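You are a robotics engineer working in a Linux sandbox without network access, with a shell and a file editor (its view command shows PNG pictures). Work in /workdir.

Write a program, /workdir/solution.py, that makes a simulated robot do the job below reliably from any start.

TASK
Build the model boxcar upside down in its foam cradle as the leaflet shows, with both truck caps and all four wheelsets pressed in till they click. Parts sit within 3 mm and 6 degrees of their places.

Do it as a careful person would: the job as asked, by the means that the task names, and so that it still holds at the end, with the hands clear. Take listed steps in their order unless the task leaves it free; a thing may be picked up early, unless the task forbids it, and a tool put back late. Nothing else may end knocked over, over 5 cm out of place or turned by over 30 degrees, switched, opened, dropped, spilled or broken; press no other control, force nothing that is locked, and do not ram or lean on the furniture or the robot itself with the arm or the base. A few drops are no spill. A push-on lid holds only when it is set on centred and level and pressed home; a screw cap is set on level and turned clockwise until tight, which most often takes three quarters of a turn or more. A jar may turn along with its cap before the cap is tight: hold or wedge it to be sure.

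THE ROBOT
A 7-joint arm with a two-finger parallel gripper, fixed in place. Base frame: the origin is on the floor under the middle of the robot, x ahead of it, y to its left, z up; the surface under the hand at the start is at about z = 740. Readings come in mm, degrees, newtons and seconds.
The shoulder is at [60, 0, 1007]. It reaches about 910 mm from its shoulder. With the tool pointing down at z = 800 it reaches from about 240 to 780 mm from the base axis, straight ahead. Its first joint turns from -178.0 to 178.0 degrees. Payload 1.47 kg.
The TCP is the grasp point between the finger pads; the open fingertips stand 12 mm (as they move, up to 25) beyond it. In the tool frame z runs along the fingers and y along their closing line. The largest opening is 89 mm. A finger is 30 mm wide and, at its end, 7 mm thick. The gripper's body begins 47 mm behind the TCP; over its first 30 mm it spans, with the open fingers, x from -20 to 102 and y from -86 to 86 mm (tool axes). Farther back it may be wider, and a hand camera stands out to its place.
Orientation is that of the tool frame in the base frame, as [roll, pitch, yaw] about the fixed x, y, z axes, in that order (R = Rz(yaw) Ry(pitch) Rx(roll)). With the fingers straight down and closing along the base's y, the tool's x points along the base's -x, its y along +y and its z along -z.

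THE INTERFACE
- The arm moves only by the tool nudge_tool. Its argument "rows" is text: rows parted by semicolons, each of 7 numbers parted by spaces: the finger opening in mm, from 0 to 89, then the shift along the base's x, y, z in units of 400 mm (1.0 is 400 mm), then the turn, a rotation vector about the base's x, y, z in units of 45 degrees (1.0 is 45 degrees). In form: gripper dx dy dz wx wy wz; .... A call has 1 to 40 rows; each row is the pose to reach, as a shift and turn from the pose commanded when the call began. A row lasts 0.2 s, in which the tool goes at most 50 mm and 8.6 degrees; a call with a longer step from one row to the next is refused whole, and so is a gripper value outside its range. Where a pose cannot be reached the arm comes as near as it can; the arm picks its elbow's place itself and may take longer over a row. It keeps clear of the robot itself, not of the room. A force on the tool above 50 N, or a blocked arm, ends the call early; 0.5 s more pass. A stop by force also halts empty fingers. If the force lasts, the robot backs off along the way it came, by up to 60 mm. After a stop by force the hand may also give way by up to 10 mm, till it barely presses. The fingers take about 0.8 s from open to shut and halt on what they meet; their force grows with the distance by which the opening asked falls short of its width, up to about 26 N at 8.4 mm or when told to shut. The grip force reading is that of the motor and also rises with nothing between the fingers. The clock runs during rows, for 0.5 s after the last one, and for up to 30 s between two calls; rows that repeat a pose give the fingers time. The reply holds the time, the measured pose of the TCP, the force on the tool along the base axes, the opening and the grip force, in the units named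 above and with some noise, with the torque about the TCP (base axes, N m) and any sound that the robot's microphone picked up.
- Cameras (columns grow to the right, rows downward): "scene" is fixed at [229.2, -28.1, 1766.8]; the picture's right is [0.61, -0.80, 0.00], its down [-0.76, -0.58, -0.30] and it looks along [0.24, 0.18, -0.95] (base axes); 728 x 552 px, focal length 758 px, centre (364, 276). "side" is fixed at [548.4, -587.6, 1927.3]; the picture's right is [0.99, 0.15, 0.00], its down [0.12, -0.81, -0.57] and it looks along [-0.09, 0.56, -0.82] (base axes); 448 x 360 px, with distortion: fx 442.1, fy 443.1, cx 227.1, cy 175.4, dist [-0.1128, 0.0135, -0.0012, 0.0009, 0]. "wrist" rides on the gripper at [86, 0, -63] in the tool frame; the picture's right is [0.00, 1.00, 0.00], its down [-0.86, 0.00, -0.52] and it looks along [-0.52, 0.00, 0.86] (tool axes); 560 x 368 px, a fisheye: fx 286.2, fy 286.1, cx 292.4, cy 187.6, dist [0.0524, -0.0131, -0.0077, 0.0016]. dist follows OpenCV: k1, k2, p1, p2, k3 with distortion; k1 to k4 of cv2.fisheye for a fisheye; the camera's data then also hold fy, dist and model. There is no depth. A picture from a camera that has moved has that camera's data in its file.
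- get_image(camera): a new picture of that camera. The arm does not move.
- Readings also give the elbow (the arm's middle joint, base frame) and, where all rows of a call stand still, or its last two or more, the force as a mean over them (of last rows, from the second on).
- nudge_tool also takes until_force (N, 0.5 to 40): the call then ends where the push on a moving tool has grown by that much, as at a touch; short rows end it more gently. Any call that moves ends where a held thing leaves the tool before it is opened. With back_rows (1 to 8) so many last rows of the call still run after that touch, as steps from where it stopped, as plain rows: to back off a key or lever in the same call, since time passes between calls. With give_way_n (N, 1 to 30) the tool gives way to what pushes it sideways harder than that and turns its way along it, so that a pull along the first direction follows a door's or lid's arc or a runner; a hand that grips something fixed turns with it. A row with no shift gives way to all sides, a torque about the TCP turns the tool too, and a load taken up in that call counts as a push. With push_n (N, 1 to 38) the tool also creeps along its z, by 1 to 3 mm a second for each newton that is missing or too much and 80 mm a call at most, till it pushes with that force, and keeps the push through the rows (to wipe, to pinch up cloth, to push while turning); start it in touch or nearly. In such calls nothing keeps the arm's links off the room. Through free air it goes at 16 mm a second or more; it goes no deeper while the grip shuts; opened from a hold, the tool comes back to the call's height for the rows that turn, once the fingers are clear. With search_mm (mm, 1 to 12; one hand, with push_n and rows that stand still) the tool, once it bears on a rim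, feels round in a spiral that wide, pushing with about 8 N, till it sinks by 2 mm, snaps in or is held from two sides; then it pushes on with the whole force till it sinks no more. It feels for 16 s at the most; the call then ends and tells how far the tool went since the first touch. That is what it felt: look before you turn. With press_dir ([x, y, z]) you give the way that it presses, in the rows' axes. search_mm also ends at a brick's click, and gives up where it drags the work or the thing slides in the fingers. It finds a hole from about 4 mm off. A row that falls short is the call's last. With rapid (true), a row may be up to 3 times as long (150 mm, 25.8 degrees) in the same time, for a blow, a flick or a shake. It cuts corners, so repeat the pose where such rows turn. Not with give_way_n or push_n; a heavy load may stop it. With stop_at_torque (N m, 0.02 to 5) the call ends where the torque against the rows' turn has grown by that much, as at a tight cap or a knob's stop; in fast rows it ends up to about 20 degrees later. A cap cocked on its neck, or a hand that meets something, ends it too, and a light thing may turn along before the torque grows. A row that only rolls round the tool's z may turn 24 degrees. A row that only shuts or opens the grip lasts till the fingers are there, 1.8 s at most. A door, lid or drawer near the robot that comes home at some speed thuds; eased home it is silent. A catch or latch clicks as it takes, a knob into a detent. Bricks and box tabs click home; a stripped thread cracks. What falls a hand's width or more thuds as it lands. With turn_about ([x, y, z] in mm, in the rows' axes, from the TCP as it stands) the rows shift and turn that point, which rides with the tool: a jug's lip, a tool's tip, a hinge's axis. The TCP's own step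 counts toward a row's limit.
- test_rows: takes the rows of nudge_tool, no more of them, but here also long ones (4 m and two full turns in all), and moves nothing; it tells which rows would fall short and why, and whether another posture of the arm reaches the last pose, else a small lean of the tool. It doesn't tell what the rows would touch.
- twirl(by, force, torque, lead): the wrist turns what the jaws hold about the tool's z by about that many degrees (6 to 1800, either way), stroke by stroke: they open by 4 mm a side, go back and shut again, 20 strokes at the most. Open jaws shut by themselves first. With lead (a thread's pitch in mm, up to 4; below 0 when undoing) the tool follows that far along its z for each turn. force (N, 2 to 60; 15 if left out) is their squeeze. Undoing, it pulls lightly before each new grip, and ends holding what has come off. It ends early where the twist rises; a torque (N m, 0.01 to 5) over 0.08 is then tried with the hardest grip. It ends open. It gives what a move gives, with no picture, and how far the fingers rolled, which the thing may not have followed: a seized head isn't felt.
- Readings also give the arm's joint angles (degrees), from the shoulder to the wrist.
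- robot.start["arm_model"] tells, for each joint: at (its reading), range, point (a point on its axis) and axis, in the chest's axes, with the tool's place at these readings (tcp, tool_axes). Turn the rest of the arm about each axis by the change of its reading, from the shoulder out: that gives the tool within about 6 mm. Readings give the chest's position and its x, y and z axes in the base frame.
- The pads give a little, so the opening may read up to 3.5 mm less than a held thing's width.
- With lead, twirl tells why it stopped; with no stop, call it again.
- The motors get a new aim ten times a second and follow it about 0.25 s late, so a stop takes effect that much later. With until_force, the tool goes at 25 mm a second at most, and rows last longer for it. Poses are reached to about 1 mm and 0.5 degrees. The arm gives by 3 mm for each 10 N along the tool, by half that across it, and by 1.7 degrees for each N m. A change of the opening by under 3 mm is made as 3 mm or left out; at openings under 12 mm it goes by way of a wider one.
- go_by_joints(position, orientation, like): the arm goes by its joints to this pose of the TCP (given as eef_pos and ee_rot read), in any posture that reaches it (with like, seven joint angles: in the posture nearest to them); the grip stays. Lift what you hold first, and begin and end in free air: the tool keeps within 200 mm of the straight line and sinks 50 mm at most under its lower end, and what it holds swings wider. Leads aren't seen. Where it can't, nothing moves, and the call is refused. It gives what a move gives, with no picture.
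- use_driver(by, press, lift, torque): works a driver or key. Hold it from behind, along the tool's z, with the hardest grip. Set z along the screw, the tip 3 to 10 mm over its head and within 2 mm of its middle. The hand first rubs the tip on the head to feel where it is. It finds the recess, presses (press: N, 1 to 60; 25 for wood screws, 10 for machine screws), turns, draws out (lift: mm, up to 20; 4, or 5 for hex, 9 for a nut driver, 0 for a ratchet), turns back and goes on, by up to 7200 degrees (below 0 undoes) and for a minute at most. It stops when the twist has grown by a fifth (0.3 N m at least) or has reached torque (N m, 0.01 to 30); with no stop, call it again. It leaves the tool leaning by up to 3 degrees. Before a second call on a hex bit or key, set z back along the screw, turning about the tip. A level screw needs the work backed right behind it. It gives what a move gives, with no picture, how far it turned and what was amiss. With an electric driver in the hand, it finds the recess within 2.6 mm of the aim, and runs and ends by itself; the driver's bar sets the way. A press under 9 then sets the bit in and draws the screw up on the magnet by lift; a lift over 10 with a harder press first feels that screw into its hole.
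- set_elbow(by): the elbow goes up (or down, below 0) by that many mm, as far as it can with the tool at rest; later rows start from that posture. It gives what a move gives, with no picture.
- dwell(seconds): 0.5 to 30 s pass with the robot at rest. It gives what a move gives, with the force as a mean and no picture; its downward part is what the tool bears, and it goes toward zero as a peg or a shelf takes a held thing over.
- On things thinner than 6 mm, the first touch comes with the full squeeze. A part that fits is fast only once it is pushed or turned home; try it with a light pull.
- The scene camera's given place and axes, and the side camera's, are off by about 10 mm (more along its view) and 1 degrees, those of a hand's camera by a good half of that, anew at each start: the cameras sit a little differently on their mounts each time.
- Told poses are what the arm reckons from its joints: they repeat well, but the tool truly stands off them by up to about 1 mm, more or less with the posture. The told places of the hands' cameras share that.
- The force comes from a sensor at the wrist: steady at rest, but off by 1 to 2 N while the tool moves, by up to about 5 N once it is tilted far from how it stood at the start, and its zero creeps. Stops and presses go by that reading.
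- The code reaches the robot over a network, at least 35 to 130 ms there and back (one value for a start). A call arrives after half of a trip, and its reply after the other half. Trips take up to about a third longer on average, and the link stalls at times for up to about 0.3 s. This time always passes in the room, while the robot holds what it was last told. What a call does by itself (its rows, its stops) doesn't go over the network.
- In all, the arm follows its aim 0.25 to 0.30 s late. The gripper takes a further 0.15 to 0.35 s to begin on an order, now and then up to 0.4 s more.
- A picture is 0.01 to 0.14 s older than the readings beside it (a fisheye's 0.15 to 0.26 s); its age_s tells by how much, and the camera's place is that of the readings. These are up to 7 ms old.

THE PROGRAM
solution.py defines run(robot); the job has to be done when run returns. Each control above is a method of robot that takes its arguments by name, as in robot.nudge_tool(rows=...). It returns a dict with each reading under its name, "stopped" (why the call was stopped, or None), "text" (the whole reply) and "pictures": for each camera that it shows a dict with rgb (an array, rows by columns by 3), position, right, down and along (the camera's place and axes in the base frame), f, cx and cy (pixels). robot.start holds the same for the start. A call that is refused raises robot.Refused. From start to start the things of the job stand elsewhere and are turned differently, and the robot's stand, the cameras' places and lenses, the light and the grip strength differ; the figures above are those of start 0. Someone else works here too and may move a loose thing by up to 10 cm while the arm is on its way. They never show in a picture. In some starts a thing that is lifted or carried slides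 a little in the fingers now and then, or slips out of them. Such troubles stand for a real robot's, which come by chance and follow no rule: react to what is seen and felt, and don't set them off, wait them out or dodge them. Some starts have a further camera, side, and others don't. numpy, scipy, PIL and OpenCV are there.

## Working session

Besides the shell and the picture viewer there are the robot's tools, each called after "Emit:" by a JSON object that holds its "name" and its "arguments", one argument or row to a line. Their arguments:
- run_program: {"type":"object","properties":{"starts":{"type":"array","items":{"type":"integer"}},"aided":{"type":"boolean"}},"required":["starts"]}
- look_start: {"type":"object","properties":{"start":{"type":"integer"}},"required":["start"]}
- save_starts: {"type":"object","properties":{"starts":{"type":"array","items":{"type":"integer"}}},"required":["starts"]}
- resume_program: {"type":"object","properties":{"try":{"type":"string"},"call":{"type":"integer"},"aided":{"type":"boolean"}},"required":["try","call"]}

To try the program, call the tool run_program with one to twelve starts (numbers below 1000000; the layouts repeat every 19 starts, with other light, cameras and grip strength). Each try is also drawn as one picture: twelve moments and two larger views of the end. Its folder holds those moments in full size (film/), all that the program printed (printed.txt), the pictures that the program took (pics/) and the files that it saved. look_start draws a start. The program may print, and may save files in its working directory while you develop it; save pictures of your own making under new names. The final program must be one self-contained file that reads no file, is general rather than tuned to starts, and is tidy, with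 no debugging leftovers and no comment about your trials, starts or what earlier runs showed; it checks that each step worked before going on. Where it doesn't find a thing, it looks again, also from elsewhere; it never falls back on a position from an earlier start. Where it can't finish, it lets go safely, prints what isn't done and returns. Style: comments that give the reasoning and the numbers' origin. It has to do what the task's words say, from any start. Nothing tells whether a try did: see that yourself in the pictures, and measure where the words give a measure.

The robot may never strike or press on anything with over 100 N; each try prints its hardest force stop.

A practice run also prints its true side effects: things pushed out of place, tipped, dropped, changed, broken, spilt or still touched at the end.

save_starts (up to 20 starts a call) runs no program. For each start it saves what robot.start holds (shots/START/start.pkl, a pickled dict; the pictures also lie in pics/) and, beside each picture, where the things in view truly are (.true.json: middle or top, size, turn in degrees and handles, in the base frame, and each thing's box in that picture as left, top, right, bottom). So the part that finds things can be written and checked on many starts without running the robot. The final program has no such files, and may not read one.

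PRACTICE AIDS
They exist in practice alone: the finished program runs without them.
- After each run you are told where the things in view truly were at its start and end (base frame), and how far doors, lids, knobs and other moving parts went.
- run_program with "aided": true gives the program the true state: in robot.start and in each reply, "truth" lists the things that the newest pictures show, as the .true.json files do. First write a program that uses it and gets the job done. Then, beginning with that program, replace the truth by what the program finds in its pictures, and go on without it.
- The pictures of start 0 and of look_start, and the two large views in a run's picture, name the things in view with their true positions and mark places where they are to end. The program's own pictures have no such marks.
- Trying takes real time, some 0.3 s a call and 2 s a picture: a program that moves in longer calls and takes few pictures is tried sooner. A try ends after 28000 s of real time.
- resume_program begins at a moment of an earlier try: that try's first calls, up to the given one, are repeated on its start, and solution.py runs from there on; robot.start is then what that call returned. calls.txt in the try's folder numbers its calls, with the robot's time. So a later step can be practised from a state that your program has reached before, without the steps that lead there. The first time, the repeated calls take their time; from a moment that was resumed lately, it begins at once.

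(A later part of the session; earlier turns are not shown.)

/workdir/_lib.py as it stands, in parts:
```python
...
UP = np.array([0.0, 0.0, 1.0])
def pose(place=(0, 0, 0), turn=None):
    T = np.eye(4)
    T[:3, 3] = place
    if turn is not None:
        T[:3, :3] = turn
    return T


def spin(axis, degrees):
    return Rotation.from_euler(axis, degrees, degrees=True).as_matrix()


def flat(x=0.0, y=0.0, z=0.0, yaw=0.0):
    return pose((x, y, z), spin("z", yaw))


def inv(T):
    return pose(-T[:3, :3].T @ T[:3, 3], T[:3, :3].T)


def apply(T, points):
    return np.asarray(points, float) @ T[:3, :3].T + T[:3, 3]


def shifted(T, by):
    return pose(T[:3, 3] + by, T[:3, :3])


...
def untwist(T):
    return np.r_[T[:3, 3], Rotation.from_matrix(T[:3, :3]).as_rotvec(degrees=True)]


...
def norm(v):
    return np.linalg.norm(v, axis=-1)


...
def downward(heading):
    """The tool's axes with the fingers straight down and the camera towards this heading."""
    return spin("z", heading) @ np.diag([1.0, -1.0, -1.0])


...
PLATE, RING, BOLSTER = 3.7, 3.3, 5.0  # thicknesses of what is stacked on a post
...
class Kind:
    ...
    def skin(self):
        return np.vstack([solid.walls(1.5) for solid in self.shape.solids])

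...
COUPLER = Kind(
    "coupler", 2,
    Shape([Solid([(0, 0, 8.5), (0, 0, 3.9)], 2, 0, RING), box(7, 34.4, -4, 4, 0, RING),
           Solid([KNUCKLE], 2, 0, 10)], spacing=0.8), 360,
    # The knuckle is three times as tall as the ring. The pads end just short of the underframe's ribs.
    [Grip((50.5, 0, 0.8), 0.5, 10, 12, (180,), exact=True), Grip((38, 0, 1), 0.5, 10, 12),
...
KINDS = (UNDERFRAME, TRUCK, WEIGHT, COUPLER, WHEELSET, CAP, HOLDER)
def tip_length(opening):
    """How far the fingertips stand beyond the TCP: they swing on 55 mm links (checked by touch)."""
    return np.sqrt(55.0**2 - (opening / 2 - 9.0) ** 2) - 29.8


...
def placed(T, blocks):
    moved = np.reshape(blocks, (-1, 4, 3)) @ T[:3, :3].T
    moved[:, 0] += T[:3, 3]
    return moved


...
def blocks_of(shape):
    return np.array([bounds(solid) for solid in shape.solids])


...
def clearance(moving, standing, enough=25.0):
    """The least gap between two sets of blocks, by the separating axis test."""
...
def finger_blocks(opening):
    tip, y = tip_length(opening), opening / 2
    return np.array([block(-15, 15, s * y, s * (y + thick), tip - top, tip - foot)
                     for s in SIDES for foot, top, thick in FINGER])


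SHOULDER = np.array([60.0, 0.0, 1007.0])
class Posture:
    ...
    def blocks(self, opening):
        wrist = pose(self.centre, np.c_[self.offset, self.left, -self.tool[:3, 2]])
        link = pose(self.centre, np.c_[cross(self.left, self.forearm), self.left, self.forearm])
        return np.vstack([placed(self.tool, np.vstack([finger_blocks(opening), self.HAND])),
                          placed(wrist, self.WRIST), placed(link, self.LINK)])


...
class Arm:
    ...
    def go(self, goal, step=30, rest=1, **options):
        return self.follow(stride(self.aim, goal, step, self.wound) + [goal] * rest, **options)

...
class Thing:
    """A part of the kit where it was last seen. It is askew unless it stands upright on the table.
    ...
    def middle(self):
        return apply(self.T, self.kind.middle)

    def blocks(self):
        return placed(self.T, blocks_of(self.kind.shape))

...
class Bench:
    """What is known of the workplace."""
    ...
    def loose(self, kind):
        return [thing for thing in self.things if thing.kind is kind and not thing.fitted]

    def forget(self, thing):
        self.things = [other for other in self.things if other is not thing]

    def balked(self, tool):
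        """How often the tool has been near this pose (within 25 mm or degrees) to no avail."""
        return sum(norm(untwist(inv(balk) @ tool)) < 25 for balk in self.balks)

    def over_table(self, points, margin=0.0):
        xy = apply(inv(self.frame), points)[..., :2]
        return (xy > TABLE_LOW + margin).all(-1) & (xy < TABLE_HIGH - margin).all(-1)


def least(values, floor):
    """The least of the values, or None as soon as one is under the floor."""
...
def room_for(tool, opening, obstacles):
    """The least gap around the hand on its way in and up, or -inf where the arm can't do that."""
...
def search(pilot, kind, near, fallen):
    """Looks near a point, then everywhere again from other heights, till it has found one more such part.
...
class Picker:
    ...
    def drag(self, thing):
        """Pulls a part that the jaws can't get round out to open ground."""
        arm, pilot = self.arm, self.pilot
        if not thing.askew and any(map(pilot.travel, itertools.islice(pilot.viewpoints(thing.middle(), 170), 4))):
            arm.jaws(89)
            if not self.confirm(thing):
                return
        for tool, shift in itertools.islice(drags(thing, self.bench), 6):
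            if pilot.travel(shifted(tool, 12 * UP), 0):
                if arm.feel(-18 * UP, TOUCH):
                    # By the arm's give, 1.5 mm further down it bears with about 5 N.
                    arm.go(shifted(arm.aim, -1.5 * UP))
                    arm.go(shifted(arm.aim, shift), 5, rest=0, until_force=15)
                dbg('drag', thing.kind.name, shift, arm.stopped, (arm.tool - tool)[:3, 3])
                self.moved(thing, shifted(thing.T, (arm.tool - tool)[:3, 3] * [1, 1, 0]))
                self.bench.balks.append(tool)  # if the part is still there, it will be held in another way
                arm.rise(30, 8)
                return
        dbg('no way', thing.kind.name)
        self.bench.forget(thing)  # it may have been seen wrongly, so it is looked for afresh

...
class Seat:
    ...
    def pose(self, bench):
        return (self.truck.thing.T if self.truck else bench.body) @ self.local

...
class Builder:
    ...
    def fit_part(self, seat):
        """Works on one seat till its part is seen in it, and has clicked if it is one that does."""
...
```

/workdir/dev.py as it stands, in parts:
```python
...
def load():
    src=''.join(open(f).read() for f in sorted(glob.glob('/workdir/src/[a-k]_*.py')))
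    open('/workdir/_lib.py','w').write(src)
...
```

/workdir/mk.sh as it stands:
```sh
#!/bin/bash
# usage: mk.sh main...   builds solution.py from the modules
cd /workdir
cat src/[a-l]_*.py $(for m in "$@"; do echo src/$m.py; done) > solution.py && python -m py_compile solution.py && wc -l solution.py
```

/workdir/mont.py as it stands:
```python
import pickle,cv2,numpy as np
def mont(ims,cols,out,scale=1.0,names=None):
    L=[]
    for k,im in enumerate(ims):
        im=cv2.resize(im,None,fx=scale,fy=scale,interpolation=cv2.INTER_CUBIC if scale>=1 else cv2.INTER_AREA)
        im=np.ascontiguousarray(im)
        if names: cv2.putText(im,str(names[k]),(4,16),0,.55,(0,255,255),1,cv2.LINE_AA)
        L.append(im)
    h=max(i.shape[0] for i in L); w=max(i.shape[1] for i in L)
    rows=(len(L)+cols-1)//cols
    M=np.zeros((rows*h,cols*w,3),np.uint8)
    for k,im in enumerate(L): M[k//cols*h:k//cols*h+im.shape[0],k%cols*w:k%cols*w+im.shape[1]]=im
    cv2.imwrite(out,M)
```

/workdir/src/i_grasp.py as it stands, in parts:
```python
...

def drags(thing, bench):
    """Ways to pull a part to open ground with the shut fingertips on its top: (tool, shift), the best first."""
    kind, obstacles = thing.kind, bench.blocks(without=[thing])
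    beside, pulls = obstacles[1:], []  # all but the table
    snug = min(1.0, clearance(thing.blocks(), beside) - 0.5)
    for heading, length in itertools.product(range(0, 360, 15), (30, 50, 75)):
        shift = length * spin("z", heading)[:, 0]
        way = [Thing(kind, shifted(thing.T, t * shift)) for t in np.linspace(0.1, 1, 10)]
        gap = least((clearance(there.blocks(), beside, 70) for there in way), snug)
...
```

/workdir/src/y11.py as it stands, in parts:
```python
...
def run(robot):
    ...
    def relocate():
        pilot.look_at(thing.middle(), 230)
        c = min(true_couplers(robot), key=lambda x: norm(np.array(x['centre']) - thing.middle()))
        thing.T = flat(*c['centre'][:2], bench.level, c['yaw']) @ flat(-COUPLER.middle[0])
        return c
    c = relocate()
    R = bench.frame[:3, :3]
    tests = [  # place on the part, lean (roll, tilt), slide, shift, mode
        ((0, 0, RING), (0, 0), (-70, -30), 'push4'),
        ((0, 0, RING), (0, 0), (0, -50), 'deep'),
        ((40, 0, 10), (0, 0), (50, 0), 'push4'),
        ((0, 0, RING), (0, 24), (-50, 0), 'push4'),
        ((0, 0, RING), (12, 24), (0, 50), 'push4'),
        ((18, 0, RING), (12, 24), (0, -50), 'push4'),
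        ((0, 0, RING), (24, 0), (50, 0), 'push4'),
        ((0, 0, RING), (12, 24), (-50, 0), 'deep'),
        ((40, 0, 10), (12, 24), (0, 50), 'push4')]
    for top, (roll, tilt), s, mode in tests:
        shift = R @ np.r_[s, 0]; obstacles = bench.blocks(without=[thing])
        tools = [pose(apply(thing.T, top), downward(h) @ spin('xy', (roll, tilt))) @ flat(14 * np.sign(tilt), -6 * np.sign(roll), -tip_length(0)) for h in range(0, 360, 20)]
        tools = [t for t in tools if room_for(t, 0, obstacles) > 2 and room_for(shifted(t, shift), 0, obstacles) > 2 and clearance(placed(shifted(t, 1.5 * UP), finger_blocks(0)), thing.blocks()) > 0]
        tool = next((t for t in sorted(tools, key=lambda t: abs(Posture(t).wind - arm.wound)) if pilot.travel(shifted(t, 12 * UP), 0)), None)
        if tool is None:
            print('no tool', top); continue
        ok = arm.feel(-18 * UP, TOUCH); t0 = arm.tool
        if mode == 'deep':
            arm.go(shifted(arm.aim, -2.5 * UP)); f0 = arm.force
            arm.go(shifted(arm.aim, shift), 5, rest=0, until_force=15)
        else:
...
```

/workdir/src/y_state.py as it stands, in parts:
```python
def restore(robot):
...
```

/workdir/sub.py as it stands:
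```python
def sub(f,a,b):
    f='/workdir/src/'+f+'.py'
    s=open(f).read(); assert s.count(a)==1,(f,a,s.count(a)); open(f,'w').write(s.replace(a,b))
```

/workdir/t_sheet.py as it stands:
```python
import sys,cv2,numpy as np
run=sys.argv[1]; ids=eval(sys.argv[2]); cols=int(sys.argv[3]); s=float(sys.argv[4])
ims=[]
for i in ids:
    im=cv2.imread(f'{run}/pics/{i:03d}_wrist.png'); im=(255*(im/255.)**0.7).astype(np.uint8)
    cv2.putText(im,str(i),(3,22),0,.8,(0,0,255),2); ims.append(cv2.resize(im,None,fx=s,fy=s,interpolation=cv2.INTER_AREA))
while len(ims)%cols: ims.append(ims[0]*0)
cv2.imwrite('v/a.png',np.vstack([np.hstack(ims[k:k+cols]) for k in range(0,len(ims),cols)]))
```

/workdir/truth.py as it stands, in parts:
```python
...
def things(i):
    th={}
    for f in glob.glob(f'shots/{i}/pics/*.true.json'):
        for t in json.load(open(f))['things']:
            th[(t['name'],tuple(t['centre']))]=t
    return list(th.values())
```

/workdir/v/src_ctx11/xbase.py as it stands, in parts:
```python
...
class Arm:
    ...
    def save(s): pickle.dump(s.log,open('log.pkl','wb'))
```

```bash
cd /workdir; cat > t_407b.py <<'E'
from dev import *
L=pickle.load(open('runs/043_start407/log.pkl','rb')); N=L['note']
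b=Bench(N['body']); b.leaflet=N['leaflet']
K={k.name:k for k in KINDS}
for n,T,s,f in N['states'][3][1]:
    b.things.append(Thing(K[n],T,s,f))
t=min(b.loose(COUPLER), key=lambda t: norm(t.middle() - (361, 346, 745)))
print(untwist(inv(b.frame)@t.T), t.middle())
ob=b.blocks(without=[t])
for top in ((0,0,RING),(-5,0,RING),(18,0,RING),(40,0,10)):
  for roll,tilt in ((0,0),(0,12),(0,24),(12,0),(12,24)):
    r=[room_for(pose(apply(t.T, top), downward(h) @ spin('xy', (roll, tilt))) @ flat(14 * np.sign(tilt), -6 * np.sign(roll), -tip_length(0)),0,ob) for h in range(0,360,20)]
    print(top,roll,tilt,np.round(np.clip(r,-9,99)).astype(int))
E
python t_407b.py
```

```text
[-149.22   28.7     0.06   -0.     -0.    -86.9 ] [361.6  345.07 744.9 ]
(0, 0, 3.3) 0 0 [-9 -9 -9 -9 -9 -9 -4 -4 -8 -9 -9 -9 -9 -5 -9 -9 -4 -8]
(0, 0, 3.3) 0 12 [-9 -9 -9 -9 -9 -9 -2 -6 -9 -9 -9 -9 -9 -9 -9 -7 -6 -9]
(0, 0, 3.3) 0 24 [-9 -9 -9 -9 -9 -9 -9 -9 -9 -9 -9 -9 -9 -9 -9 -9 -4 -4]
(0, 0, 3.3) 12 0 [-9 -9 -9 -9 -9 -9 -9 -9 -9 -9 -8 -3 -9 -9 -6 -9 -9 -9]
(0, 0, 3.3) 12 24 [-9 -9 -9 -9 -9 -9 -9 -9 -9 -9 -9 -9 -9 -9 -9 -5 -3 -3]
(-5, 0, 3.3) 0 0 [-9 -9 -9 -9 -9 -9 -9 -6 -9 -9 -9 -9 -9 -7 -9 -9 -6 -9]
(-5, 0, 3.3) 0 12 [-9 -9 -9 -9 -9 -9 -7 -8 -9 -9 -9 -9 -9 -9 -9 -9 -5 -7]
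(-5, 0, 3.3) 0 24 [-6 -9 -9 -9 -9 -9 -9 -9 -9 -9 -9 -9 -9 -9 -9 -9 -6 -3]
(-5, 0, 3.3) 12 0 [-9 -9 -9 -9 -9 -9 -9 -9 -9 -9 -9 -7 -9 -9 -7 -9 -9 -9]
(-5, 0, 3.3) 12 24 [-9 -9 -9 -9 -9 -9 -9 -9 -9 -9 -9 -9 -9 -9 -9 -5 -3 -5]
(18, 0, 3.3) 0 0 [-9 -9 -9 -9 -9 -5 -2 -4 -5 -9 -9 -9 -9 -9 -5 -9 -9 -5]
(18, 0, 3.3) 0 12 [-9 -9 -9 -9 -9 -5 -4 -6 -8 -9 -9 -9 -9 -7 -5 -7 -7 -6]
(18, 0, 3.3) 0 24 [-1 -9 -9 -9 -9 -9 -9 -9 -9 -9 -9 -9 -9 -9 -9 -5 -5 -5]
(18, 0, 3.3) 12 0 [-9 -9 -9 -9 -9 -9 -2 -2 -4 -9 -9 -9 -9 -9 -3 -9 -9 -9]
(18, 0, 3.3) 12 24 [-9 -9 -9 -9 -9 -9 -9 -9 -9 -9 -9 -9 -9 -9 -6 -6 -4 -2]
(40, 0, 10) 0 0 [-2 -6 -8 -9 -9 -8  1  2  2 -2 -6 -9 -9 -9 -8 -1 -3 -3]
(40, 0, 10) 0 12 [-5 -4 -9 -9 -9 -8 -2 -2 -2 -2 -7 -9 -9 -9 -9 -8 -8 -8]
(40, 0, 10) 0 24 [-3 -9 -9 -9 -9 -9 -9 -9 -8 -9 -9 -9 -9 -8 -5 -6 -6 -6]
(40, 0, 10) 12 0 [-5 -9 -9 -9 -9 -8 -2  0  2  1 -1 -8 -9 -9 -8 -9 -9 -9]
(40, 0, 10) 12 24 [-9 -9 -9 -9 -9 -9 -9 -8 -9 -9 -9 -9 -9 -9 -7 -7 -6 -3]
```

```bash
cd /workdir; python - <<'E'
s=open('src/y11.py').read()
a=s.index("        ((0, 0, RING), (0, 0), (-70"); b=s.index("    for top, (roll")
s=s[:a]+'''        ((40, 0, 10), (0, 0), (-15, -60), 'push4'),
        ((0, 0, RING), (0, 0), (-70, -10), 'push4'),
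        ((0, 0, RING), (0, 0), (0, -30), 'deep'),
        ((0, 0, RING), (0, 24), (-50, 0), 'push4'),
        ((0, 0, RING), (12, 24), (0, 50), 'push4'),
        ((18, 0, RING), (12, 24), (0, -50), 'push4'),
        ((0, 0, RING), (24, 0), (50, 0), 'push4'),
        ((0, 0, RING), (12, 24), (-50, 0), 'deep'),
        ((40, 0, 10), (12, 24), (0, 50), 'push4'),
        ((40, 0, 10), (0, 0), (50, 0), 'push4')]
'''+s[b:]
s=s.replace("room_for(t, 0, obstacles) > 2 and","room_for(t, 0, obstacles) > 1 and").replace("obstacles) > 2 and","obstacles) > 1 and")
open('src/y11.py','w').write(s)
E
./mk.sh y_state y11 z_log
```

```text
2613 solution.py
```

Emit:
{"name": "resume_program", "arguments": {
  "try": "043_start407",
  "call": 120,
  "aided": true
}}

```text
start 407: the program ran to its end; ended at 339 s after 65 calls; force stops 0; side effects: none; picture: runs/045_start407/film.png
truly, at the start (base frame, mm): steel weight middle [297.0, 341.0, 744.0], turned -129.0 degrees; underframe middle [326.0, 132.0, 746.0], turned -34.0 degrees; knuckle coupler middle [186.0, 295.0, 745.0], turned 41.0 degrees; truck frame middle [603.0, 83.0, 748.0], turned -61.0 degrees; knuckle coupler middle [361.0, 346.0, 745.0], turned -132.0 degrees; truck frame middle [757.0, 146.0, 748.0], turned -142.0 degrees; truck cap middle [453.0, 137.0, 745.0], turned 109.0 degrees; wheelset middle [626.0, -151.0, 750.0], turned 58.0 degrees; wheelset middle [498.0, 94.0, 750.0], turned -70.0 degrees; truck cap middle [168.0, 344.0, 745.0], turned -175.0 degrees; wheelset middle [723.0, -12.0, 750.0], turned -89.0 degrees; wheelset middle [675.0, -15.0, 751.0], turned 68.0 degrees; boxcar body middle [460.0, 233.0, 785.0], turned -45.0 degrees; wheelset holder middle [559.0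, -21.0, 743.0], turned -45.0 degrees; boxcar leaflet middle [526.0, 358.0, 885.0], turned -44.0 degrees
truly, at the end (base frame, mm): underframe middle [460.0, 234.0, 810.0], turned -45.0 degrees; knuckle coupler middle [390.0, 303.0, 813.0], turned 135.0 degrees; truck frame middle [603.0, 83.0, 748.0], turned -61.0 degrees; knuckle coupler middle [314.0, 387.0, 743.0], turned 114.0 degrees; truck frame middle [757.0, 146.0, 748.0], turned -142.0 degrees; truck cap middle [453.0, 137.0, 745.0], turned 109.0 degrees; wheelset middle [626.0, -151.0, 750.0], turned 58.0 degrees; wheelset middle [498.0, 94.0, 750.0], turned -70.0 degrees; truck cap middle [168.0, 344.0, 745.0], turned -175.0 degrees; wheelset middle [723.0, -12.0, 750.0], turned -89.0 degrees; wheelset middle [675.0, -15.0, 751.0], turned 68.0 degrees; boxcar leaflet middle [526.0, 358.0, 885.0], turned -44.0 degrees; boxcar body middle [460.0, 233.0, 785.0], turned -45.0 degrees
(40, 0, 10) 0 0 (-15, -60) push4 touch True 0.8 F [-0.2  0.   3.6] [-0.2 -0.3 -0.2] tool [-14.7 -60.6  -1.6] part [-10. -38.  -0.] yaw 4.0 tilt 0 None
(0, 0, 3.3) 0 0 (-70, -10) push4 touch True 0.2 F [-0.5 -1.1  4.5] [ 0.7 -0.8  3.4] tool [-70.6 -10.5  -0.1] part [-49.  -3.  -0.] yaw 2.0 tilt 0 None
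(0, 0, 3.3) 0 0 (0, -30) deep touch True 0.2 F [-0.9 -1.6  4.3] [1.1 1.  6.5] tool [  0.2 -28.5   0. ] part [  0. -21.  -0.] yaw 0.0 tilt 0 None
(0, 0, 3.3) 0 24 (-50, 0) push4 touch True 0.4 F [-1.  -1.2  4.5] [-0.2 -0.4 -0.1] tool [-49.6   0.7  -2. ] part [-38.   7.  -0.] yaw -23.0 tilt 0 None
(0, 0, 3.3) 12 24 (0, 50) push4 touch True -0.7 F [ 0.1 -0.9  4.3] [-0.6 -0.7  2.1] tool [ 0.  49.7 -0.5] part [35. 51. -2.] yaw -97.0 tilt 170 None
cpu 1 calls 65 pics 12
```

```bash
cd /workdir; cp -r src v/src_ctx12; python - <<'E'
from sub import sub
s=open('src/i_grasp.py').read()
a=s.index("def drags(thing, bench):")
s=s[:a]+'''def pulls(thing, bench):
    """The directions in which a part can slide to open ground, the best first."""
    beside, options = bench.blocks(without=[thing])[1:], []  # all but the table
    snug = min(1.0, clearance(thing.blocks(), beside) - 0.5)
    for heading, length in itertools.product(range(0, 360, 15), (30, 50, 75)):
        shift = length * spin("z", heading)[:, 0]
        way = [Thing(thing.kind, shifted(thing.T, t * shift)) for t in np.linspace(0.1, 1, 10)]
        gap = least((clearance(there.blocks(), beside, 70) for there in way), snug)
        if gap is not None and bench.over_table(way[-1].middle(), 25):
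            reach = norm((way[-1].middle() - SHOULDER)[:2])
            options.append((clearance(way[-1].blocks(), beside, 70) - 0.3 * length - max(0, reach - 620), heading))
    return [spin("z", heading)[:, 0] for heading in dict.fromkeys(h for _, h in sorted(options, reverse=True))]


def drags(thing, bench):
    """Strokes that pull a part along with the shut fingertips on its top: (tool, shift), the best first.

    The fingertips creep over the part by a third of their way, and would flip it as they slid off its
    edge. So a stroke is short, and shorter still with leaning fingers, which bear on an edge.
    """
    kind, obstacles, ways = thing.kind, bench.blocks(without=[thing]), pulls(thing, bench)
    # On a low face the part is least likely to tip; one that is under 4 mm wide gives no hold.
    tops = sorted((middle + t * max(halves[:2], key=norm) + halves[2] for middle, *halves in blocks_of(kind.shape)
                   for t in (0, -0.6, 0.6) if norm(halves[:2]).min() >= 2), key=lambda top: top[2])
    if thing.askew:
        tops = [kind.skin[apply(thing.T, kind.skin)[:, 2].argmax()]]

    def free(tool):
        own = thing.askew or clearance(placed(shifted(tool, 2 * UP), finger_blocks(0)), thing.blocks()) > 0
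        return own and bench.balked(tool) < 3 and room_for(tool, 0, obstacles) > 1.5

    # The fingertips, 30 by 14 mm, bear with their middle, near one end, or leaning and with their lowest edge.
    for stroke, holds, rolls in (
            (24, ((0, 0),), (0,)),
            (15, ((0, 10), (0, -10), (12, 14), (-12, -14), (24, 14), (-24, -14), (34, 14), (48, 14)), (0,)),
            (15, ((0, 0), (12, 14), (-12, -14), (24, 14), (-24, -14), (40, 14)), (12, -12, 24, -24))):
        tools = (pose(apply(thing.T, top), downward(heading) @ spin("xy", (roll, tilt)))
                 @ flat(slide, -6 * np.sign(roll), -tip_length(0))
                 for top, roll, (tilt, slide), heading in itertools.product(tops, rolls, holds, range(0, 360, 20)))
        tools = list(itertools.islice(filter(free, tools), 40 if ways else 0))
        for way in ways:
            for tool in tools:
                if room_for(shifted(tool, stroke * way), 0, obstacles) > 1.5:
                    yield tool, stroke * way
                    break


'''
open('src/i_grasp.py','w').write(s)
sub('k_build','''                    # By the arm's give, 1.5 mm further down it bears with about 5 N.
                    arm.go(shifted(arm.aim, -1.5 * UP))''','''                    # By the give of arm and pads, 2 mm further down it bears with about 4 N.
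                    arm.go(shifted(arm.aim, -2 * UP))''')
sub('k_build','''(arm.tool - tool)[:3, 3] * [1, 1, 0]))
                self.bench.balks.append(tool)  # if the part is still there, it will be held in another way''','''(arm.tool - tool)[:3, 3] * [0.7, 0.7, 0]))
                self.bench.balks.append(tool)  # if the part stays there, it will come to be held in another way''')
sub('k_build','"""Pulls a part that the jaws can\'t get round out to open ground."""','"""Pulls a part that the jaws can\'t get round a little towards open ground."""')
E
python t_407.py; cat > src/y12.py <<'E'
def run(robot):
    pilot = restore(robot); arm, bench = pilot.arm, pilot.bench
    b = Builder(pilot)
    for seat, t in zip(b.seats, [t for t in bench.things if t.fitted]): seat.thing = t
    if MODE == 'lost':
        for t in bench.loose(COUPLER): bench.forget(t)
        b.picker.upset.add(COUPLER); b.picker.last_seen = np.array([368., 397, 745])
    b.fit_part(b.seats[3])
E
echo "MODE='lost'" > src/y13.py; ./mk.sh y_state y13 y12 z_log
```

```text
leaflet [-40.    68.     0.    -0.     0.     1.09]
[-180.45   51.18    5.  ] -178.92833964830064
[]
0 tip [-150.43   58.03   11.22] z [ 0.33  0.44 -0.83] x [0.91 0.08 0.41] shift [ -7.48 -13.    -0.  ]
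0 tip [-150.43   58.03   11.22] z [ 0.33  0.44 -0.83] x [0.91 0.08 0.41] shift [-10.59 -10.62  -0.  ]
6 9.254623889923096
1 tip [-150.43   58.03   11.22] z [ 0.33  0.44 -0.83] x [0.91 0.08 0.41] shift [ -7.48 -13.    -0.  ]
1 tip [-150.43   58.03   11.22] z [ 0.33  0.44 -0.83] x [0.91 0.08 0.41] shift [-10.59 -10.62  -0.  ]
6 9.81009840965271
2 tip [-150.43   58.03   11.22] z [ 0.33  0.44 -0.83] x [0.91 0.08 0.41] shift [ -7.48 -13.    -0.  ]
2 tip [-150.43   58.03   11.22] z [ 0.33  0.44 -0.83] x [0.91 0.08 0.41] shift [-10.59 -10.62  -0.  ]
6 10.025360345840454
3 tip [-147.55   53.43    8.6 ] z [ 0.29  0.34 -0.89] x [-0.95  0.25 -0.21] shift [ -7.48 -13.    -0.  ]
3 tip [-147.55   53.43    8.6 ] z [ 0.29  0.34 -0.89] x [-0.95  0.25 -0.21] shift [-10.59 -10.62  -0.  ]
6 10.294744729995728
2592 solution.py
```

Emit:
{"name": "resume_program", "arguments": {
  "try": "042_start407",
  "call": 188
}}

```text
start 407: the program ran to its end; ended at 602 s after 98 calls; force stops 0; side effects: none; picture: runs/046_start407/film.png
truly, at the start (base frame, mm): steel weight middle [297.0, 341.0, 744.0], turned -129.0 degrees; underframe middle [326.0, 132.0, 746.0], turned -34.0 degrees; knuckle coupler middle [186.0, 295.0, 745.0], turned 41.0 degrees; truck frame middle [603.0, 83.0, 748.0], turned -61.0 degrees; knuckle coupler middle [361.0, 346.0, 745.0], turned -132.0 degrees; truck frame middle [757.0, 146.0, 748.0], turned -142.0 degrees; truck cap middle [453.0, 137.0, 745.0], turned 109.0 degrees; wheelset middle [626.0, -151.0, 750.0], turned 58.0 degrees; wheelset middle [498.0, 94.0, 750.0], turned -70.0 degrees; truck cap middle [168.0, 344.0, 745.0], turned -175.0 degrees; wheelset middle [723.0, -12.0, 750.0], turned -89.0 degrees;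 wheelset middle [675.0, -15.0, 751.0], turned 68.0 degrees; boxcar body middle [460.0, 233.0, 785.0], turned -45.0 degrees; wheelset holder middle [559.0, -21.0, 743.0], turned -45.0 degrees; boxcar leaflet middle [526.0, 358.0, 885.0], turned -44.0 degrees
truly, at the end (base frame, mm): steel weight middle [459.0, 233.0, 808.0], turned -45.0 degrees; underframe middle [459.0, 233.0, 810.0], turned -45.0 degrees; knuckle coupler middle [390.0, 303.0, 813.0], turned 135.0 degrees; truck frame middle [603.0, 83.0, 748.0], turned -61.0 degrees; knuckle coupler middle [530.0, 164.0, 813.0], turned -45.0 degrees; truck frame middle [757.0, 146.0, 748.0], turned -142.0 degrees; truck cap middle [453.0, 137.0, 745.0], turned 109.0 degrees; wheelset middle [626.0, -151.0, 750.0], turned 58.0 degrees; wheelset middle [498.0, 94.0, 750.0], turned -70.0 degrees; truck cap middle [168.0, 344.0, 745.0], turned -175.0 degrees; wheelset middle [723.0, -12.0, 750.0], turned -89.0 degrees; wheelset middle [675.0, -15.0, 751.0], turned 68.0 degrees; boxcar body middle [459.0, 233.0, 785.0], turned -45.0 degrees; boxcar leaflet middle [526.0, 358.0, 885.0], turned -44.0 degrees; wheelset holder middle [559.0, -21.0, 743.0], turned -45.0 degrees; medium stone pier middle [760.0, -95.0, 782.0], turned -45.0 degrees
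cpu 62 calls 98 pics 13
```

```bash
cd /workdir; sed 's/  */ /g' runs/046_start407/dev.txt | cut -c1-170; echo "MODE='x'" > src/y13.py; ./mk.sh y_state y13 y12 z_log
```

```text
4 search coupler [-180.87 49.57] [0.87]
13 examine coupler [-181. 55. 5.] -> [-181. 55. 6.] flat 0 [0.7, 0.68] 0.92
17 approach coupler None moved [ 0.26 -0.2 -0.92 0. 0. 0.05] agree 0.94 True
23 drag coupler [-14.49 -3.88 0. ] None [-14.13 -3.71 -1.18]
28 approach coupler None moved [-2.51 -5.06 0. -0. -0. 0.21] agree 0.97 True
34 drag coupler [-14.49 -3.88 0. ] None [-13.98 -4.07 -1.78]
39 approach coupler None moved [ 2.6 3.08 0. 0. -0. -6.51] agree 0.97 True
46 drag coupler [-14.49 -3.88 0. ] None [-14.02 -4.1 0.62]
51 approach coupler None moved [ 1.18 1.5 -0. -0. 0. -1.68] agree 0.96 True
57 drag coupler [-14.49 -3.88 0. ] None [-13.13 -3.62 0.32]
62 approach coupler w17 turn 0 tilt 0 slide 0 skew 0 moved [ 0.21 1.57 0.06 -0. -0. -1.94] agree 0.94 True
65 down True -0.3
67 shut 16.7 17
71 set down [-191.5 -2.04 25.7 ] lean 0 -> 0 True 1.1 16.7
77 approach coupler w12 turn 180 tilt 0 slide 0 skew 0 moved [ 0.93 0.55 0.45 -0. -0. -0.16] agree 0.96 True
80 down False 0.01
81 shut 12.1 12
87 measure slack [-0.39 -0.04 -0.27 -0.02] body 0.97 truck [] hand [-1.51 -0.41 0.8 0.04 0.26 0.45] 0.91
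87 off [-0.81 0.32 30.62 -0.01 -0.41 0.46]
90 measure slack [-0.49 -0.13 -0.25 0.02] body 0.89 truck [] hand [-1.56 -0.4 0.9 -0.02 0.34 0.37] 0.92
90 off [ 0.56 0.04 18.81 0.17 -0.17 0.04]
91 sunk coupler at the right end 0.81
98 check coupler at the right end slack [-0.67 -0.07 -0.1 -0.01] body 0.92 truck [] [ 0.72 0.12 0.97 -0.75 0.51 0.01] 0.92
2592 solution.py
```

Emit:
{"name": "resume_program", "arguments": {
  "try": "043_start407",
  "call": 120
}}

```text
start 407: the program ran to its end; ended at 348 s after 66 calls; force stops 0; side effects: none; picture: runs/047_start407/film.png
truly, at the start (base frame, mm): steel weight middle [297.0, 341.0, 744.0], turned -129.0 degrees; underframe middle [326.0, 132.0, 746.0], turned -34.0 degrees; knuckle coupler middle [186.0, 295.0, 745.0], turned 41.0 degrees; truck frame middle [603.0, 83.0, 748.0], turned -61.0 degrees; knuckle coupler middle [361.0, 346.0, 745.0], turned -132.0 degrees; truck frame middle [757.0, 146.0, 748.0], turned -142.0 degrees; truck cap middle [453.0, 137.0, 745.0], turned 109.0 degrees; wheelset middle [626.0, -151.0, 750.0], turned 58.0 degrees; wheelset middle [498.0, 94.0, 750.0], turned -70.0 degrees; truck cap middle [168.0, 344.0, 745.0], turned -175.0 degrees; wheelset middle [723.0, -12.0, 750.0], turned -89.0 degrees; wheelset middle [675.0, -15.0, 751.0], turned 68.0 degrees; boxcar body middle [460.0, 233.0, 785.0], turned -45.0 degrees; wheelset holder middle [559.0, -21.0, 743.0], turned -45.0 degrees; boxcar leaflet middle [526.0, 358.0, 885.0], turned -44.0 degrees
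truly, at the end (base frame, mm): underframe middle [460.0, 234.0, 810.0], turned -45.0 degrees; knuckle coupler middle [390.0, 303.0, 813.0], turned 135.0 degrees; truck frame middle [603.0, 83.0, 748.0], turned -61.0 degrees; knuckle coupler middle [529.0, 164.0, 813.0], turned -45.0 degrees; truck frame middle [757.0, 146.0, 748.0], turned -142.0 degrees; truck cap middle [453.0, 137.0, 745.0], turned 109.0 degrees; wheelset middle [626.0, -151.0, 750.0], turned 58.0 degrees; wheelset middle [498.0, 94.0, 750.0], turned -70.0 degrees; truck cap middle [168.0, 344.0, 745.0], turned -175.0 degrees; wheelset middle [723.0, -12.0, 750.0], turned -89.0 degrees; wheelset middle [675.0, -15.0, 751.0], turned 68.0 degrees; boxcar body middle [460.0, 233.0, 785.0], turned -45.0 degrees; boxcar leaflet middle [526.0, 358.0, 885.0], turned -44.0 degrees; wheelset holder middle [559.0, -21.0, 743.0], turned -45.0 degrees; medium stone pier middle [760.0, -95.0, 782.0], turned -45.0 degrees; tall stone pier middle [810.0, -46.0, 790.0], turned -45.0 degrees
cpu 16 calls 66 pics 11
```

```bash
cd /workdir; sed 's/  */ /g' runs/047_start407/dev.txt | cut -c1-150; sed 's/  */ /g' runs/043_start411/dev.txt | awk '$1>=125 && $1<=262' | cut -c1-170
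```

```text
4 approach coupler None moved [-0.17 -0.75 -0.06 -0. 0. -0. ] agree 0.96 True
10 drag coupler [-24. 0. 0.] None [-23.11 -0.05 0.7 ]
15 approach coupler w54.5 turn 270 tilt 0 slide 9 skew 0 moved [ 3.36 -3.64 0.01 -0. 0. 0.03] agree 0.94 True
18 down True -2.83
20 shut 54.2 54.5
24 set down [-188.03 5.07 22.58] lean 0 -> 0 True 0.1 54.2
30 approach coupler w12 turn 180 tilt 0 slide 0 skew 0 moved [ 0.08 -0.7 0.48 0. -0. -0.03] agree 0.95 True
33 down False -0.32
34 shut 12.1 12
39 measure slack [-0.41 0.01 -0.15 -0.05] body 0.96 truck [] hand [-1.14 -0.56 1.19 0.04 0.55 0.64] 0.92
39 off [ 0.07 0.54 30.97 0. -0.27 0.44]
42 measure slack [-0.2 -0.22 -0.04 -0.07] body 0.88 truck [] hand [-1.12 -0.56 1.21 -0.01 0.55 0.6 ] 0.91
42 off [ 0.61 0.14 18.91 -0.03 -0.23 0.41]
45 measure slack [-0.19 -0.24 0.09 0.01] body 0.87 truck [] hand [-1.1 -0.54 1.16 0. 0.52 0.56] 0.91
45 off [ 0.6 -0.2 17.76 -0.03 -0.18 -0.2 ]
48 measure slack [-0.28 0.03 -0.01 -0.07] body 0.79 truck [] hand [-1.13 -0.5 1.25 -0.01 0.6 0.49] 0.91
48 off [ 0.4 0.44 17.84 -0.06 -0.3 -0.21]
50 sunk coupler at the right end 15.55
53 measure slack [-0.7 -0.04 -0.01 -0.04] body 0.82 truck [] hand [-1.14 -0.48 1.21 -0.02 0.53 0.48] 0.91
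53 off [-0.04 -0.25 21.19 -0.06 -0.22 -0.23]
56 measure slack [-0.42 -0.25 -0.11 -0.07] body 0.83 truck [] hand [-1.16 -0.45 1.27 -0.02 0.6 0.42] 0.92
56 off [ 0.39 -0.26 18.86 0.08 0.4 0.24]
59 measure slack [-0.37 -0.16 -0.24 -0.04] body 0.83 truck [] hand [-1.13 -0.44 1.24 -0.04 0.57 0.39] 0.92
59 off [ 0.42 -0.28 17.9 0.06 0.43 0.18]
60 sunk coupler at the right end 1.0
66 check coupler at the right end slack [-0.37 0.01 -0.13 -0.05] body 0.92 truck [] [ 0.33 0.01 0.63 -0.2 0.47 0.11] 0.9
125 check underframe slack [ 1.67 -0.99 0. -0.15] body 0.96 truck [] [ 0.5 0.02 -0.44 0.05 0.39 -0. ] 0.85
129 approach coupler w12 turn 180 tilt 0 slide 0 skew 0 moved [-0.2 0.93 -0. -0. -0. 0.5 ] agree 0.95 True
132 down False -0.34
133 shut 12.0 12
138 measure slack [ 0.38 1.18 -0.04 -0.09] body 0.96 truck [] hand [-0.95 0.99 1.15 -0.06 0.8 0.46] 0.84
138 off [-0.81 -2.22 31.18 0.12 -0.67 0.62]
141 measure slack [ 0.28 0.96 0.08 -0.06] body 0.88 truck [] hand [-0.8 0.98 0.97 -0.05 0.73 0.48] 0.83
141 off [ 0.27 0.14 17.7 -0.22 0.04 0.09]
142 sunk coupler at the left end 15.7
145 measure slack [ 0.23 0.82 0.03 -0.1 ] body 0.85 truck [] hand [-0.88 1.07 1.17 -0.04 0.97 0.33] 0.83
145 off [ 0.76 0.54 21.31 -0.2 -0.22 -0.03]
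148 measure slack [ 0.31 0.87 -0.03 -0.07] body 0.92 truck [] hand [-0.98 1.09 1.39 -0.03 1.11 0.34] 0.85
148 off [ 0.21 -0.35 18.78 -0.19 -0.35 -0.06]
149 sunk coupler at the left end 15.38
152 measure slack [ 0.32 0.93 -0.02 -0.07] body 0.86 truck [] hand [-0.99 1.1 1.41 -0.02 1.15 0.31] 0.83
152 off [ 0.45 -0.28 20.75 -0.17 -0.38 -0.09]
155 measure slack [ 0.36 1.18 0.02 -0.09] body 0.81 truck [] hand [-0.9 1.1 1.23 -0.03 1. 0.3 ] 0.83
155 off [ 0.07 0.18 19.11 0.24 0.37 -0.04]
156 sunk coupler at the left end 15.9
159 measure slack [ 0.06 0.89 -0.03 -0.1 ] body 0.82 truck [] hand [-0.88 1.14 1.22 -0.06 1.02 0.22] 0.83
159 off [ 0.24 0.07 21.23 0.23 0.34 -0.12]
162 measure slack [ 0.37 1.04 0.03 -0.09] body 0.86 truck [] hand [-0.93 1.14 1.32 -0.06 1.05 0.25] 0.84
162 off [ 0.08 0.06 18.82 0.06 -0.14 -0.11]
163 sunk coupler at the left end 15.42
167 set down [-196.06 -26.39 25.92] lean 0 -> 0 True -0.1 12.0
179 examine coupler [-180. 1. 5.] -> [-180. 3. 6.] flat 0 [0.48, 0.46] 0.67
182 approach coupler w12 turn 180 tilt 0 slide 0 skew 0 moved [ 0.29 0.39 -0.94 0. -0. 0.44] agree 0.93 True
185 down False -0.25
186 shut 12.0 12
191 measure slack [ 0.49 1.08 0. -0.09] body 0.93 truck [] hand [-0.52 0.98 1.39 0. 1.26 0.46] 0.86
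191 off [-0.04 -2.02 30.83 -0.14 -1.23 0.75]
194 measure slack [ 0.19 1.13 -0. -0.04] body 0.92 truck [] hand [-0.4 0.96 1.29 0.02 1.28 0.55] 0.85
194 off [ 0.39 -0.05 18.14 0.22 -0.3 -0.21]
195 sunk coupler at the left end 14.64
198 measure slack [ 0.42 0.86 -0.03 -0.11] body 0.84 truck [] hand [-0.45 1.02 1.36 -0.01 1.31 0.42] 0.84
198 off [ 1. 0.49 22.01 0.16 -0.34 -0.28]
201 measure slack [ 0.37 1.11 -0.02 -0.08] body 0.93 truck [] hand [-0.41 1.02 1.34 0.01 1.35 0.48] 0.84
201 off [-0.26 -0.43 18.25 -0.15 0.28 0.21]
204 measure slack [ 0.34 1.06 -0.07 -0.07] body 0.93 truck [] hand [-0.38 1.03 1.24 0.04 1.23 0.43] 0.84
204 off [ 0.77 -0.55 18.99 -0.09 0.4 0.15]
207 measure slack [ 0.28 0.78 0.1 -0.08] body 0.89 truck [] hand [-0.41 1.04 1.27 0.05 1.18 0.38] 0.84
207 off [ 0.49 0.16 18.27 0.03 0.18 -0.2 ]
208 sunk coupler at the left end 1.48
214 check coupler at the left end slack [ 0.39 1.06 -0.15 -0.1 ] body 0.95 truck [] [ 0.43 -0.17 0.69 0.94 0.84 -0.37] 0.91
224 examine coupler [-149. -178. 5.] -> [-151. -179. 6.] flat 0 [0.49, 0.46] 0.7
228 approach coupler w12 turn 0 tilt -12 slide 0 skew 0 moved [-1.33 -0.83 -0.38 0. -0. -0.49] agree 0.81 True
231 down False 0.09
232 shut 12.0 12
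236 set down [ 24.47 -89.06 28.19] lean 12 -> 0 True 1.0 12.0
241 approach coupler w12 turn 180 tilt 0 slide 0 skew 0 moved [ 3.11 1.16 0. 0. -0. -0.3 ] agree 0.95 True
244 down False 0.66
245 shut 12.0 12
250 measure slack [ 1.1 0.42 0.06 -0.11] body 0.85 truck [] hand [-0.77 0.53 2.36 0. 1.27 0.97] 0.87
250 off [-1.2 -1.51 31.88 -0.13 -1.27 0.84]
253 measure slack [ 1.02 0.19 0.11 -0.13] body 0.88 truck [] hand [-0.79 0.54 2.55 -0.08 1.48 0.98] 0.86
253 off [ 0.78 -0.21 18.18 0.22 -0.16 0.35]
256 measure slack [ 1.1 0.04 -0.01 -0.12] body 0.92 truck [] hand [-0.77 0.56 2.48 -0.05 1.43 0.88] 0.86
256 off [ 0.46 0.22 18.16 0.2 -0.14 -0.26]
259 measure slack [ 1.01 0.12 -0.05 -0.12] body 0.92 truck [] hand [-0.78 0.57 2.55 -0.04 1.48 0.97] 0.85
259 off [ 0.47 -0.53 18.23 0.16 -0.26 0.34]
261 sunk coupler at the right end 1.93
```

```bash
cd /workdir; cat t_ins.py; python t_ins.py coupler "runs/0[34][0-9]_start*" | tail -5
```

```text
import re,glob,sys,numpy as np
kind=sys.argv[1]; rows=[]
for f in sorted(glob.glob(sys.argv[2]+'/dev.txt')):
    hand=None; n=0; hold=[]
    for l in open(f):
        w=l.split()
        if w[1]=='shut': n=0; shut=float(w[2]); 
        if w[1]=='measure':
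            hand=[float(x) for x in re.search(r'hand \[(.*?)\]',l).group(1).split()]; ag=float(w[-1])
        if w[1]=='sunk' and kind in l:
            rows.append((f.split('/')[1],int(w[0]),n,float(w[-1]),shut,ag,*hand)); n+=1
A=np.array([r[2:] for r in rows]); ok=A[:,1]<2.25
print(len(A),'first tries',(A[:,0]==0).sum(),'missed',((A[:,0]==0)&~ok).sum(),'second',((A[:,0]==1)&~ok).sum(),'third',((A[:,0]==2)&~ok).sum(),'fourth',((A[:,0]==3)&~ok).sum())
np.set_printoptions(precision=2,suppress=True,linewidth=200)
print('ok pct of shut,agree,x,y,z'); print(np.percentile(A[ok][:,2:7],[1,10,50,90,99],axis=0))
for r,o in zip(rows,ok):
    if not o and r[2]==0: print(r[0],r[1],r[3:9],r[11],'->',[q[3] for q in rows if q[0]==r[0] and 0<q[1]-r[1]<45 and q[2]>0][:3])
041_start363 106 (15.25, 12.0, 0.91, -0.56, -0.86, 1.12) 0.13 -> [4.2]
043_start407 107 (15.1, 12.1, 0.91, -0.48, -0.0, 1.08) -0.19 -> [1.06]
043_start411 142 (15.7, 12.0, 0.83, -0.8, 0.98, 0.97) 0.48 -> [15.38, 15.9, 15.42]
043_start411 195 (14.64, 12.0, 0.85, -0.4, 0.96, 1.29) 0.55 -> [1.48]
047_start407 50 (15.55, 12.1, 0.91, -1.13, -0.5, 1.25) 0.49 -> [1.0]
```

```bash
cd /workdir; cat > t_ins3.py <<'E'
import re,glob,sys,numpy as np
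rows=[]
for f in sorted(glob.glob('runs/03[6-9]_start*/dev.txt')+glob.glob('runs/04*_start*/dev.txt')):
    n=0
    for l in open(f):
        w=l.split()
        if len(w)<2: continue
        if w[1]=='shut': n=0
        if w[1]=='measure': hand=[float(x) for x in re.search(r'hand \[(.*?)\]',l).group(1).split()]
        if w[1]=='off': off=[float(x) for x in re.search(r'\[(.*?)\]',l).group(1).split()]
        if w[1]=='sunk' and 'coupler' in l:
            rows.append((n,float(w[-1]),'left' in l,*hand,*off)); n+=1
A=np.array(rows); ok=A[:,1]<8
print(len(A),ok.mean(),[(k,(A[:,0]==k).sum(),ok[A[:,0]==k].mean().round(2)) for k in range(4)])
names='hx hy hz hr hp hyaw ox oy oz or op oyaw'.split()
# error of the ring along and across, as reckoned from the tool's offset
ex=A[:,9]; ey=A[:,10]
feats={n:A[:,3+i] for i,n in enumerate(names)}
feats['ey_ring']=A[:,10]+50.5*np.radians(A[:,14]); feats['abs_ey']=abs(feats['ey_ring'])
feats['ex_vert']=A[:,9]
for n,v in feats.items():
    q=np.percentile(v,[0,20,40,60,80,100])
    print(n.ljust(8),' '.join('%5.2f:%.2f'%(np.median(v[(v>=a)&(v<=b)]),ok[(v>=a)&(v<=b)].mean()) for a,b in zip(q,q[1:])))
print('left',ok[A[:,2]==1].mean(),'right',ok[A[:,2]==0].mean())
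np.save('v/ins3.npy',A)
E
python t_ins3.py
```

```text
185 0.7135135135135136 [(0, np.int64(135), np.float64(0.72)), (1, np.int64(37), np.float64(0.73)), (2, np.int64(10), np.float64(0.7)), (3, np.int64(3), np.float64(0.33))]
hx       -1.33:0.78 -0.79:0.68 -0.48:0.70 -0.26:0.76  0.42:0.65
hy       -0.41:0.76 -0.04:0.64  0.17:0.74  0.54:0.73  0.89:0.70
hz        0.19:0.68  0.90:0.76  1.21:0.66  1.54:0.66  1.92:0.81
hr       -0.09:0.64 -0.03:0.67 -0.01:0.81  0.03:0.73  0.06:0.71
hp        0.19:0.82  0.62:0.53  0.83:0.68  1.02:0.77  1.43:0.73
hyaw     -0.80:0.68 -0.47:0.76 -0.21:0.79  0.11:0.67  0.49:0.70
ox       -0.25:0.70  0.02:0.68  0.19:0.76  0.38:0.70  0.56:0.73
oy       -0.30:0.68 -0.12:0.74 -0.01:0.71  0.17:0.77  0.32:0.66
oz       17.92:0.74 18.14:0.71 18.40:0.70 18.59:0.72 18.80:0.68
or       -0.22:0.65 -0.08:0.77  0.00:0.70  0.06:0.71  0.20:0.73
op       -0.40:0.65 -0.21:0.76 -0.07:0.71  0.06:0.71  0.23:0.76
oyaw     -0.24:0.70 -0.13:0.77 -0.01:0.62  0.09:0.82  0.25:0.59
ey_ring  -0.40:0.73 -0.17:0.68 -0.01:0.78  0.17:0.68  0.34:0.70
abs_ey    0.05:0.73  0.12:0.73  0.21:0.65  0.31:0.78  0.48:0.68
ex_vert  -0.25:0.70  0.02:0.68  0.19:0.76  0.38:0.70  0.56:0.73
left 0.6372549019607843 right 0.8072289156626506
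```

```bash
cd /workdir; python - <<'E'
import glob,os
ids=[int(os.path.basename(f)[:3]) for f in sorted(glob.glob('runs/042_start411/pics/*_wrist.png'))]
print(len(ids),ids)
os.system(f'python t_sheet.py runs/042_start411 "{ids[10::2]}" 9 0.33')
E
```

```text
163 [0, 15, 20, 24, 36, 40, 45, 49, 54, 57, 61, 73, 76, 79, 87, 92, 109, 113, 116, 127, 130, 133, 136, 145, 149, 160, 163, 166, 169, 175, 178, 182, 185, 188, 192, 197, 200, 203, 206, 220, 223, 226, 229, 239, 242, 246, 249, 257, 262, 265, 268, 273, 287, 297, 300, 303, 306, 314, 319, 328, 332, 339, 343, 354, 357, 360, 368, 372, 375, 378, 383, 386, 389, 407, 410, 413, 417, 426, 429, 432, 440, 444, 447, 450, 453, 457, 461, 479, 482, 485, 488, 498, 501, 504, 507, 514, 518, 521, 524, 528, 532, 535, 553, 556, 559, 562, 572, 575, 578, 585, 590, 601, 604, 611, 624, 635, 638, 645, 658, 662, 672, 675, 678, 681, 686, 689, 692, 701, 706, 709, 712, 716, 719, 723, 733, 738, 747, 750, 753, 756, 761, 764, 771, 787, 791, 800, 803, 806, 809, 817, 832, 836, 845, 848, 855, 870, 874, 883, 886, 893, 908, 911, 916]
```

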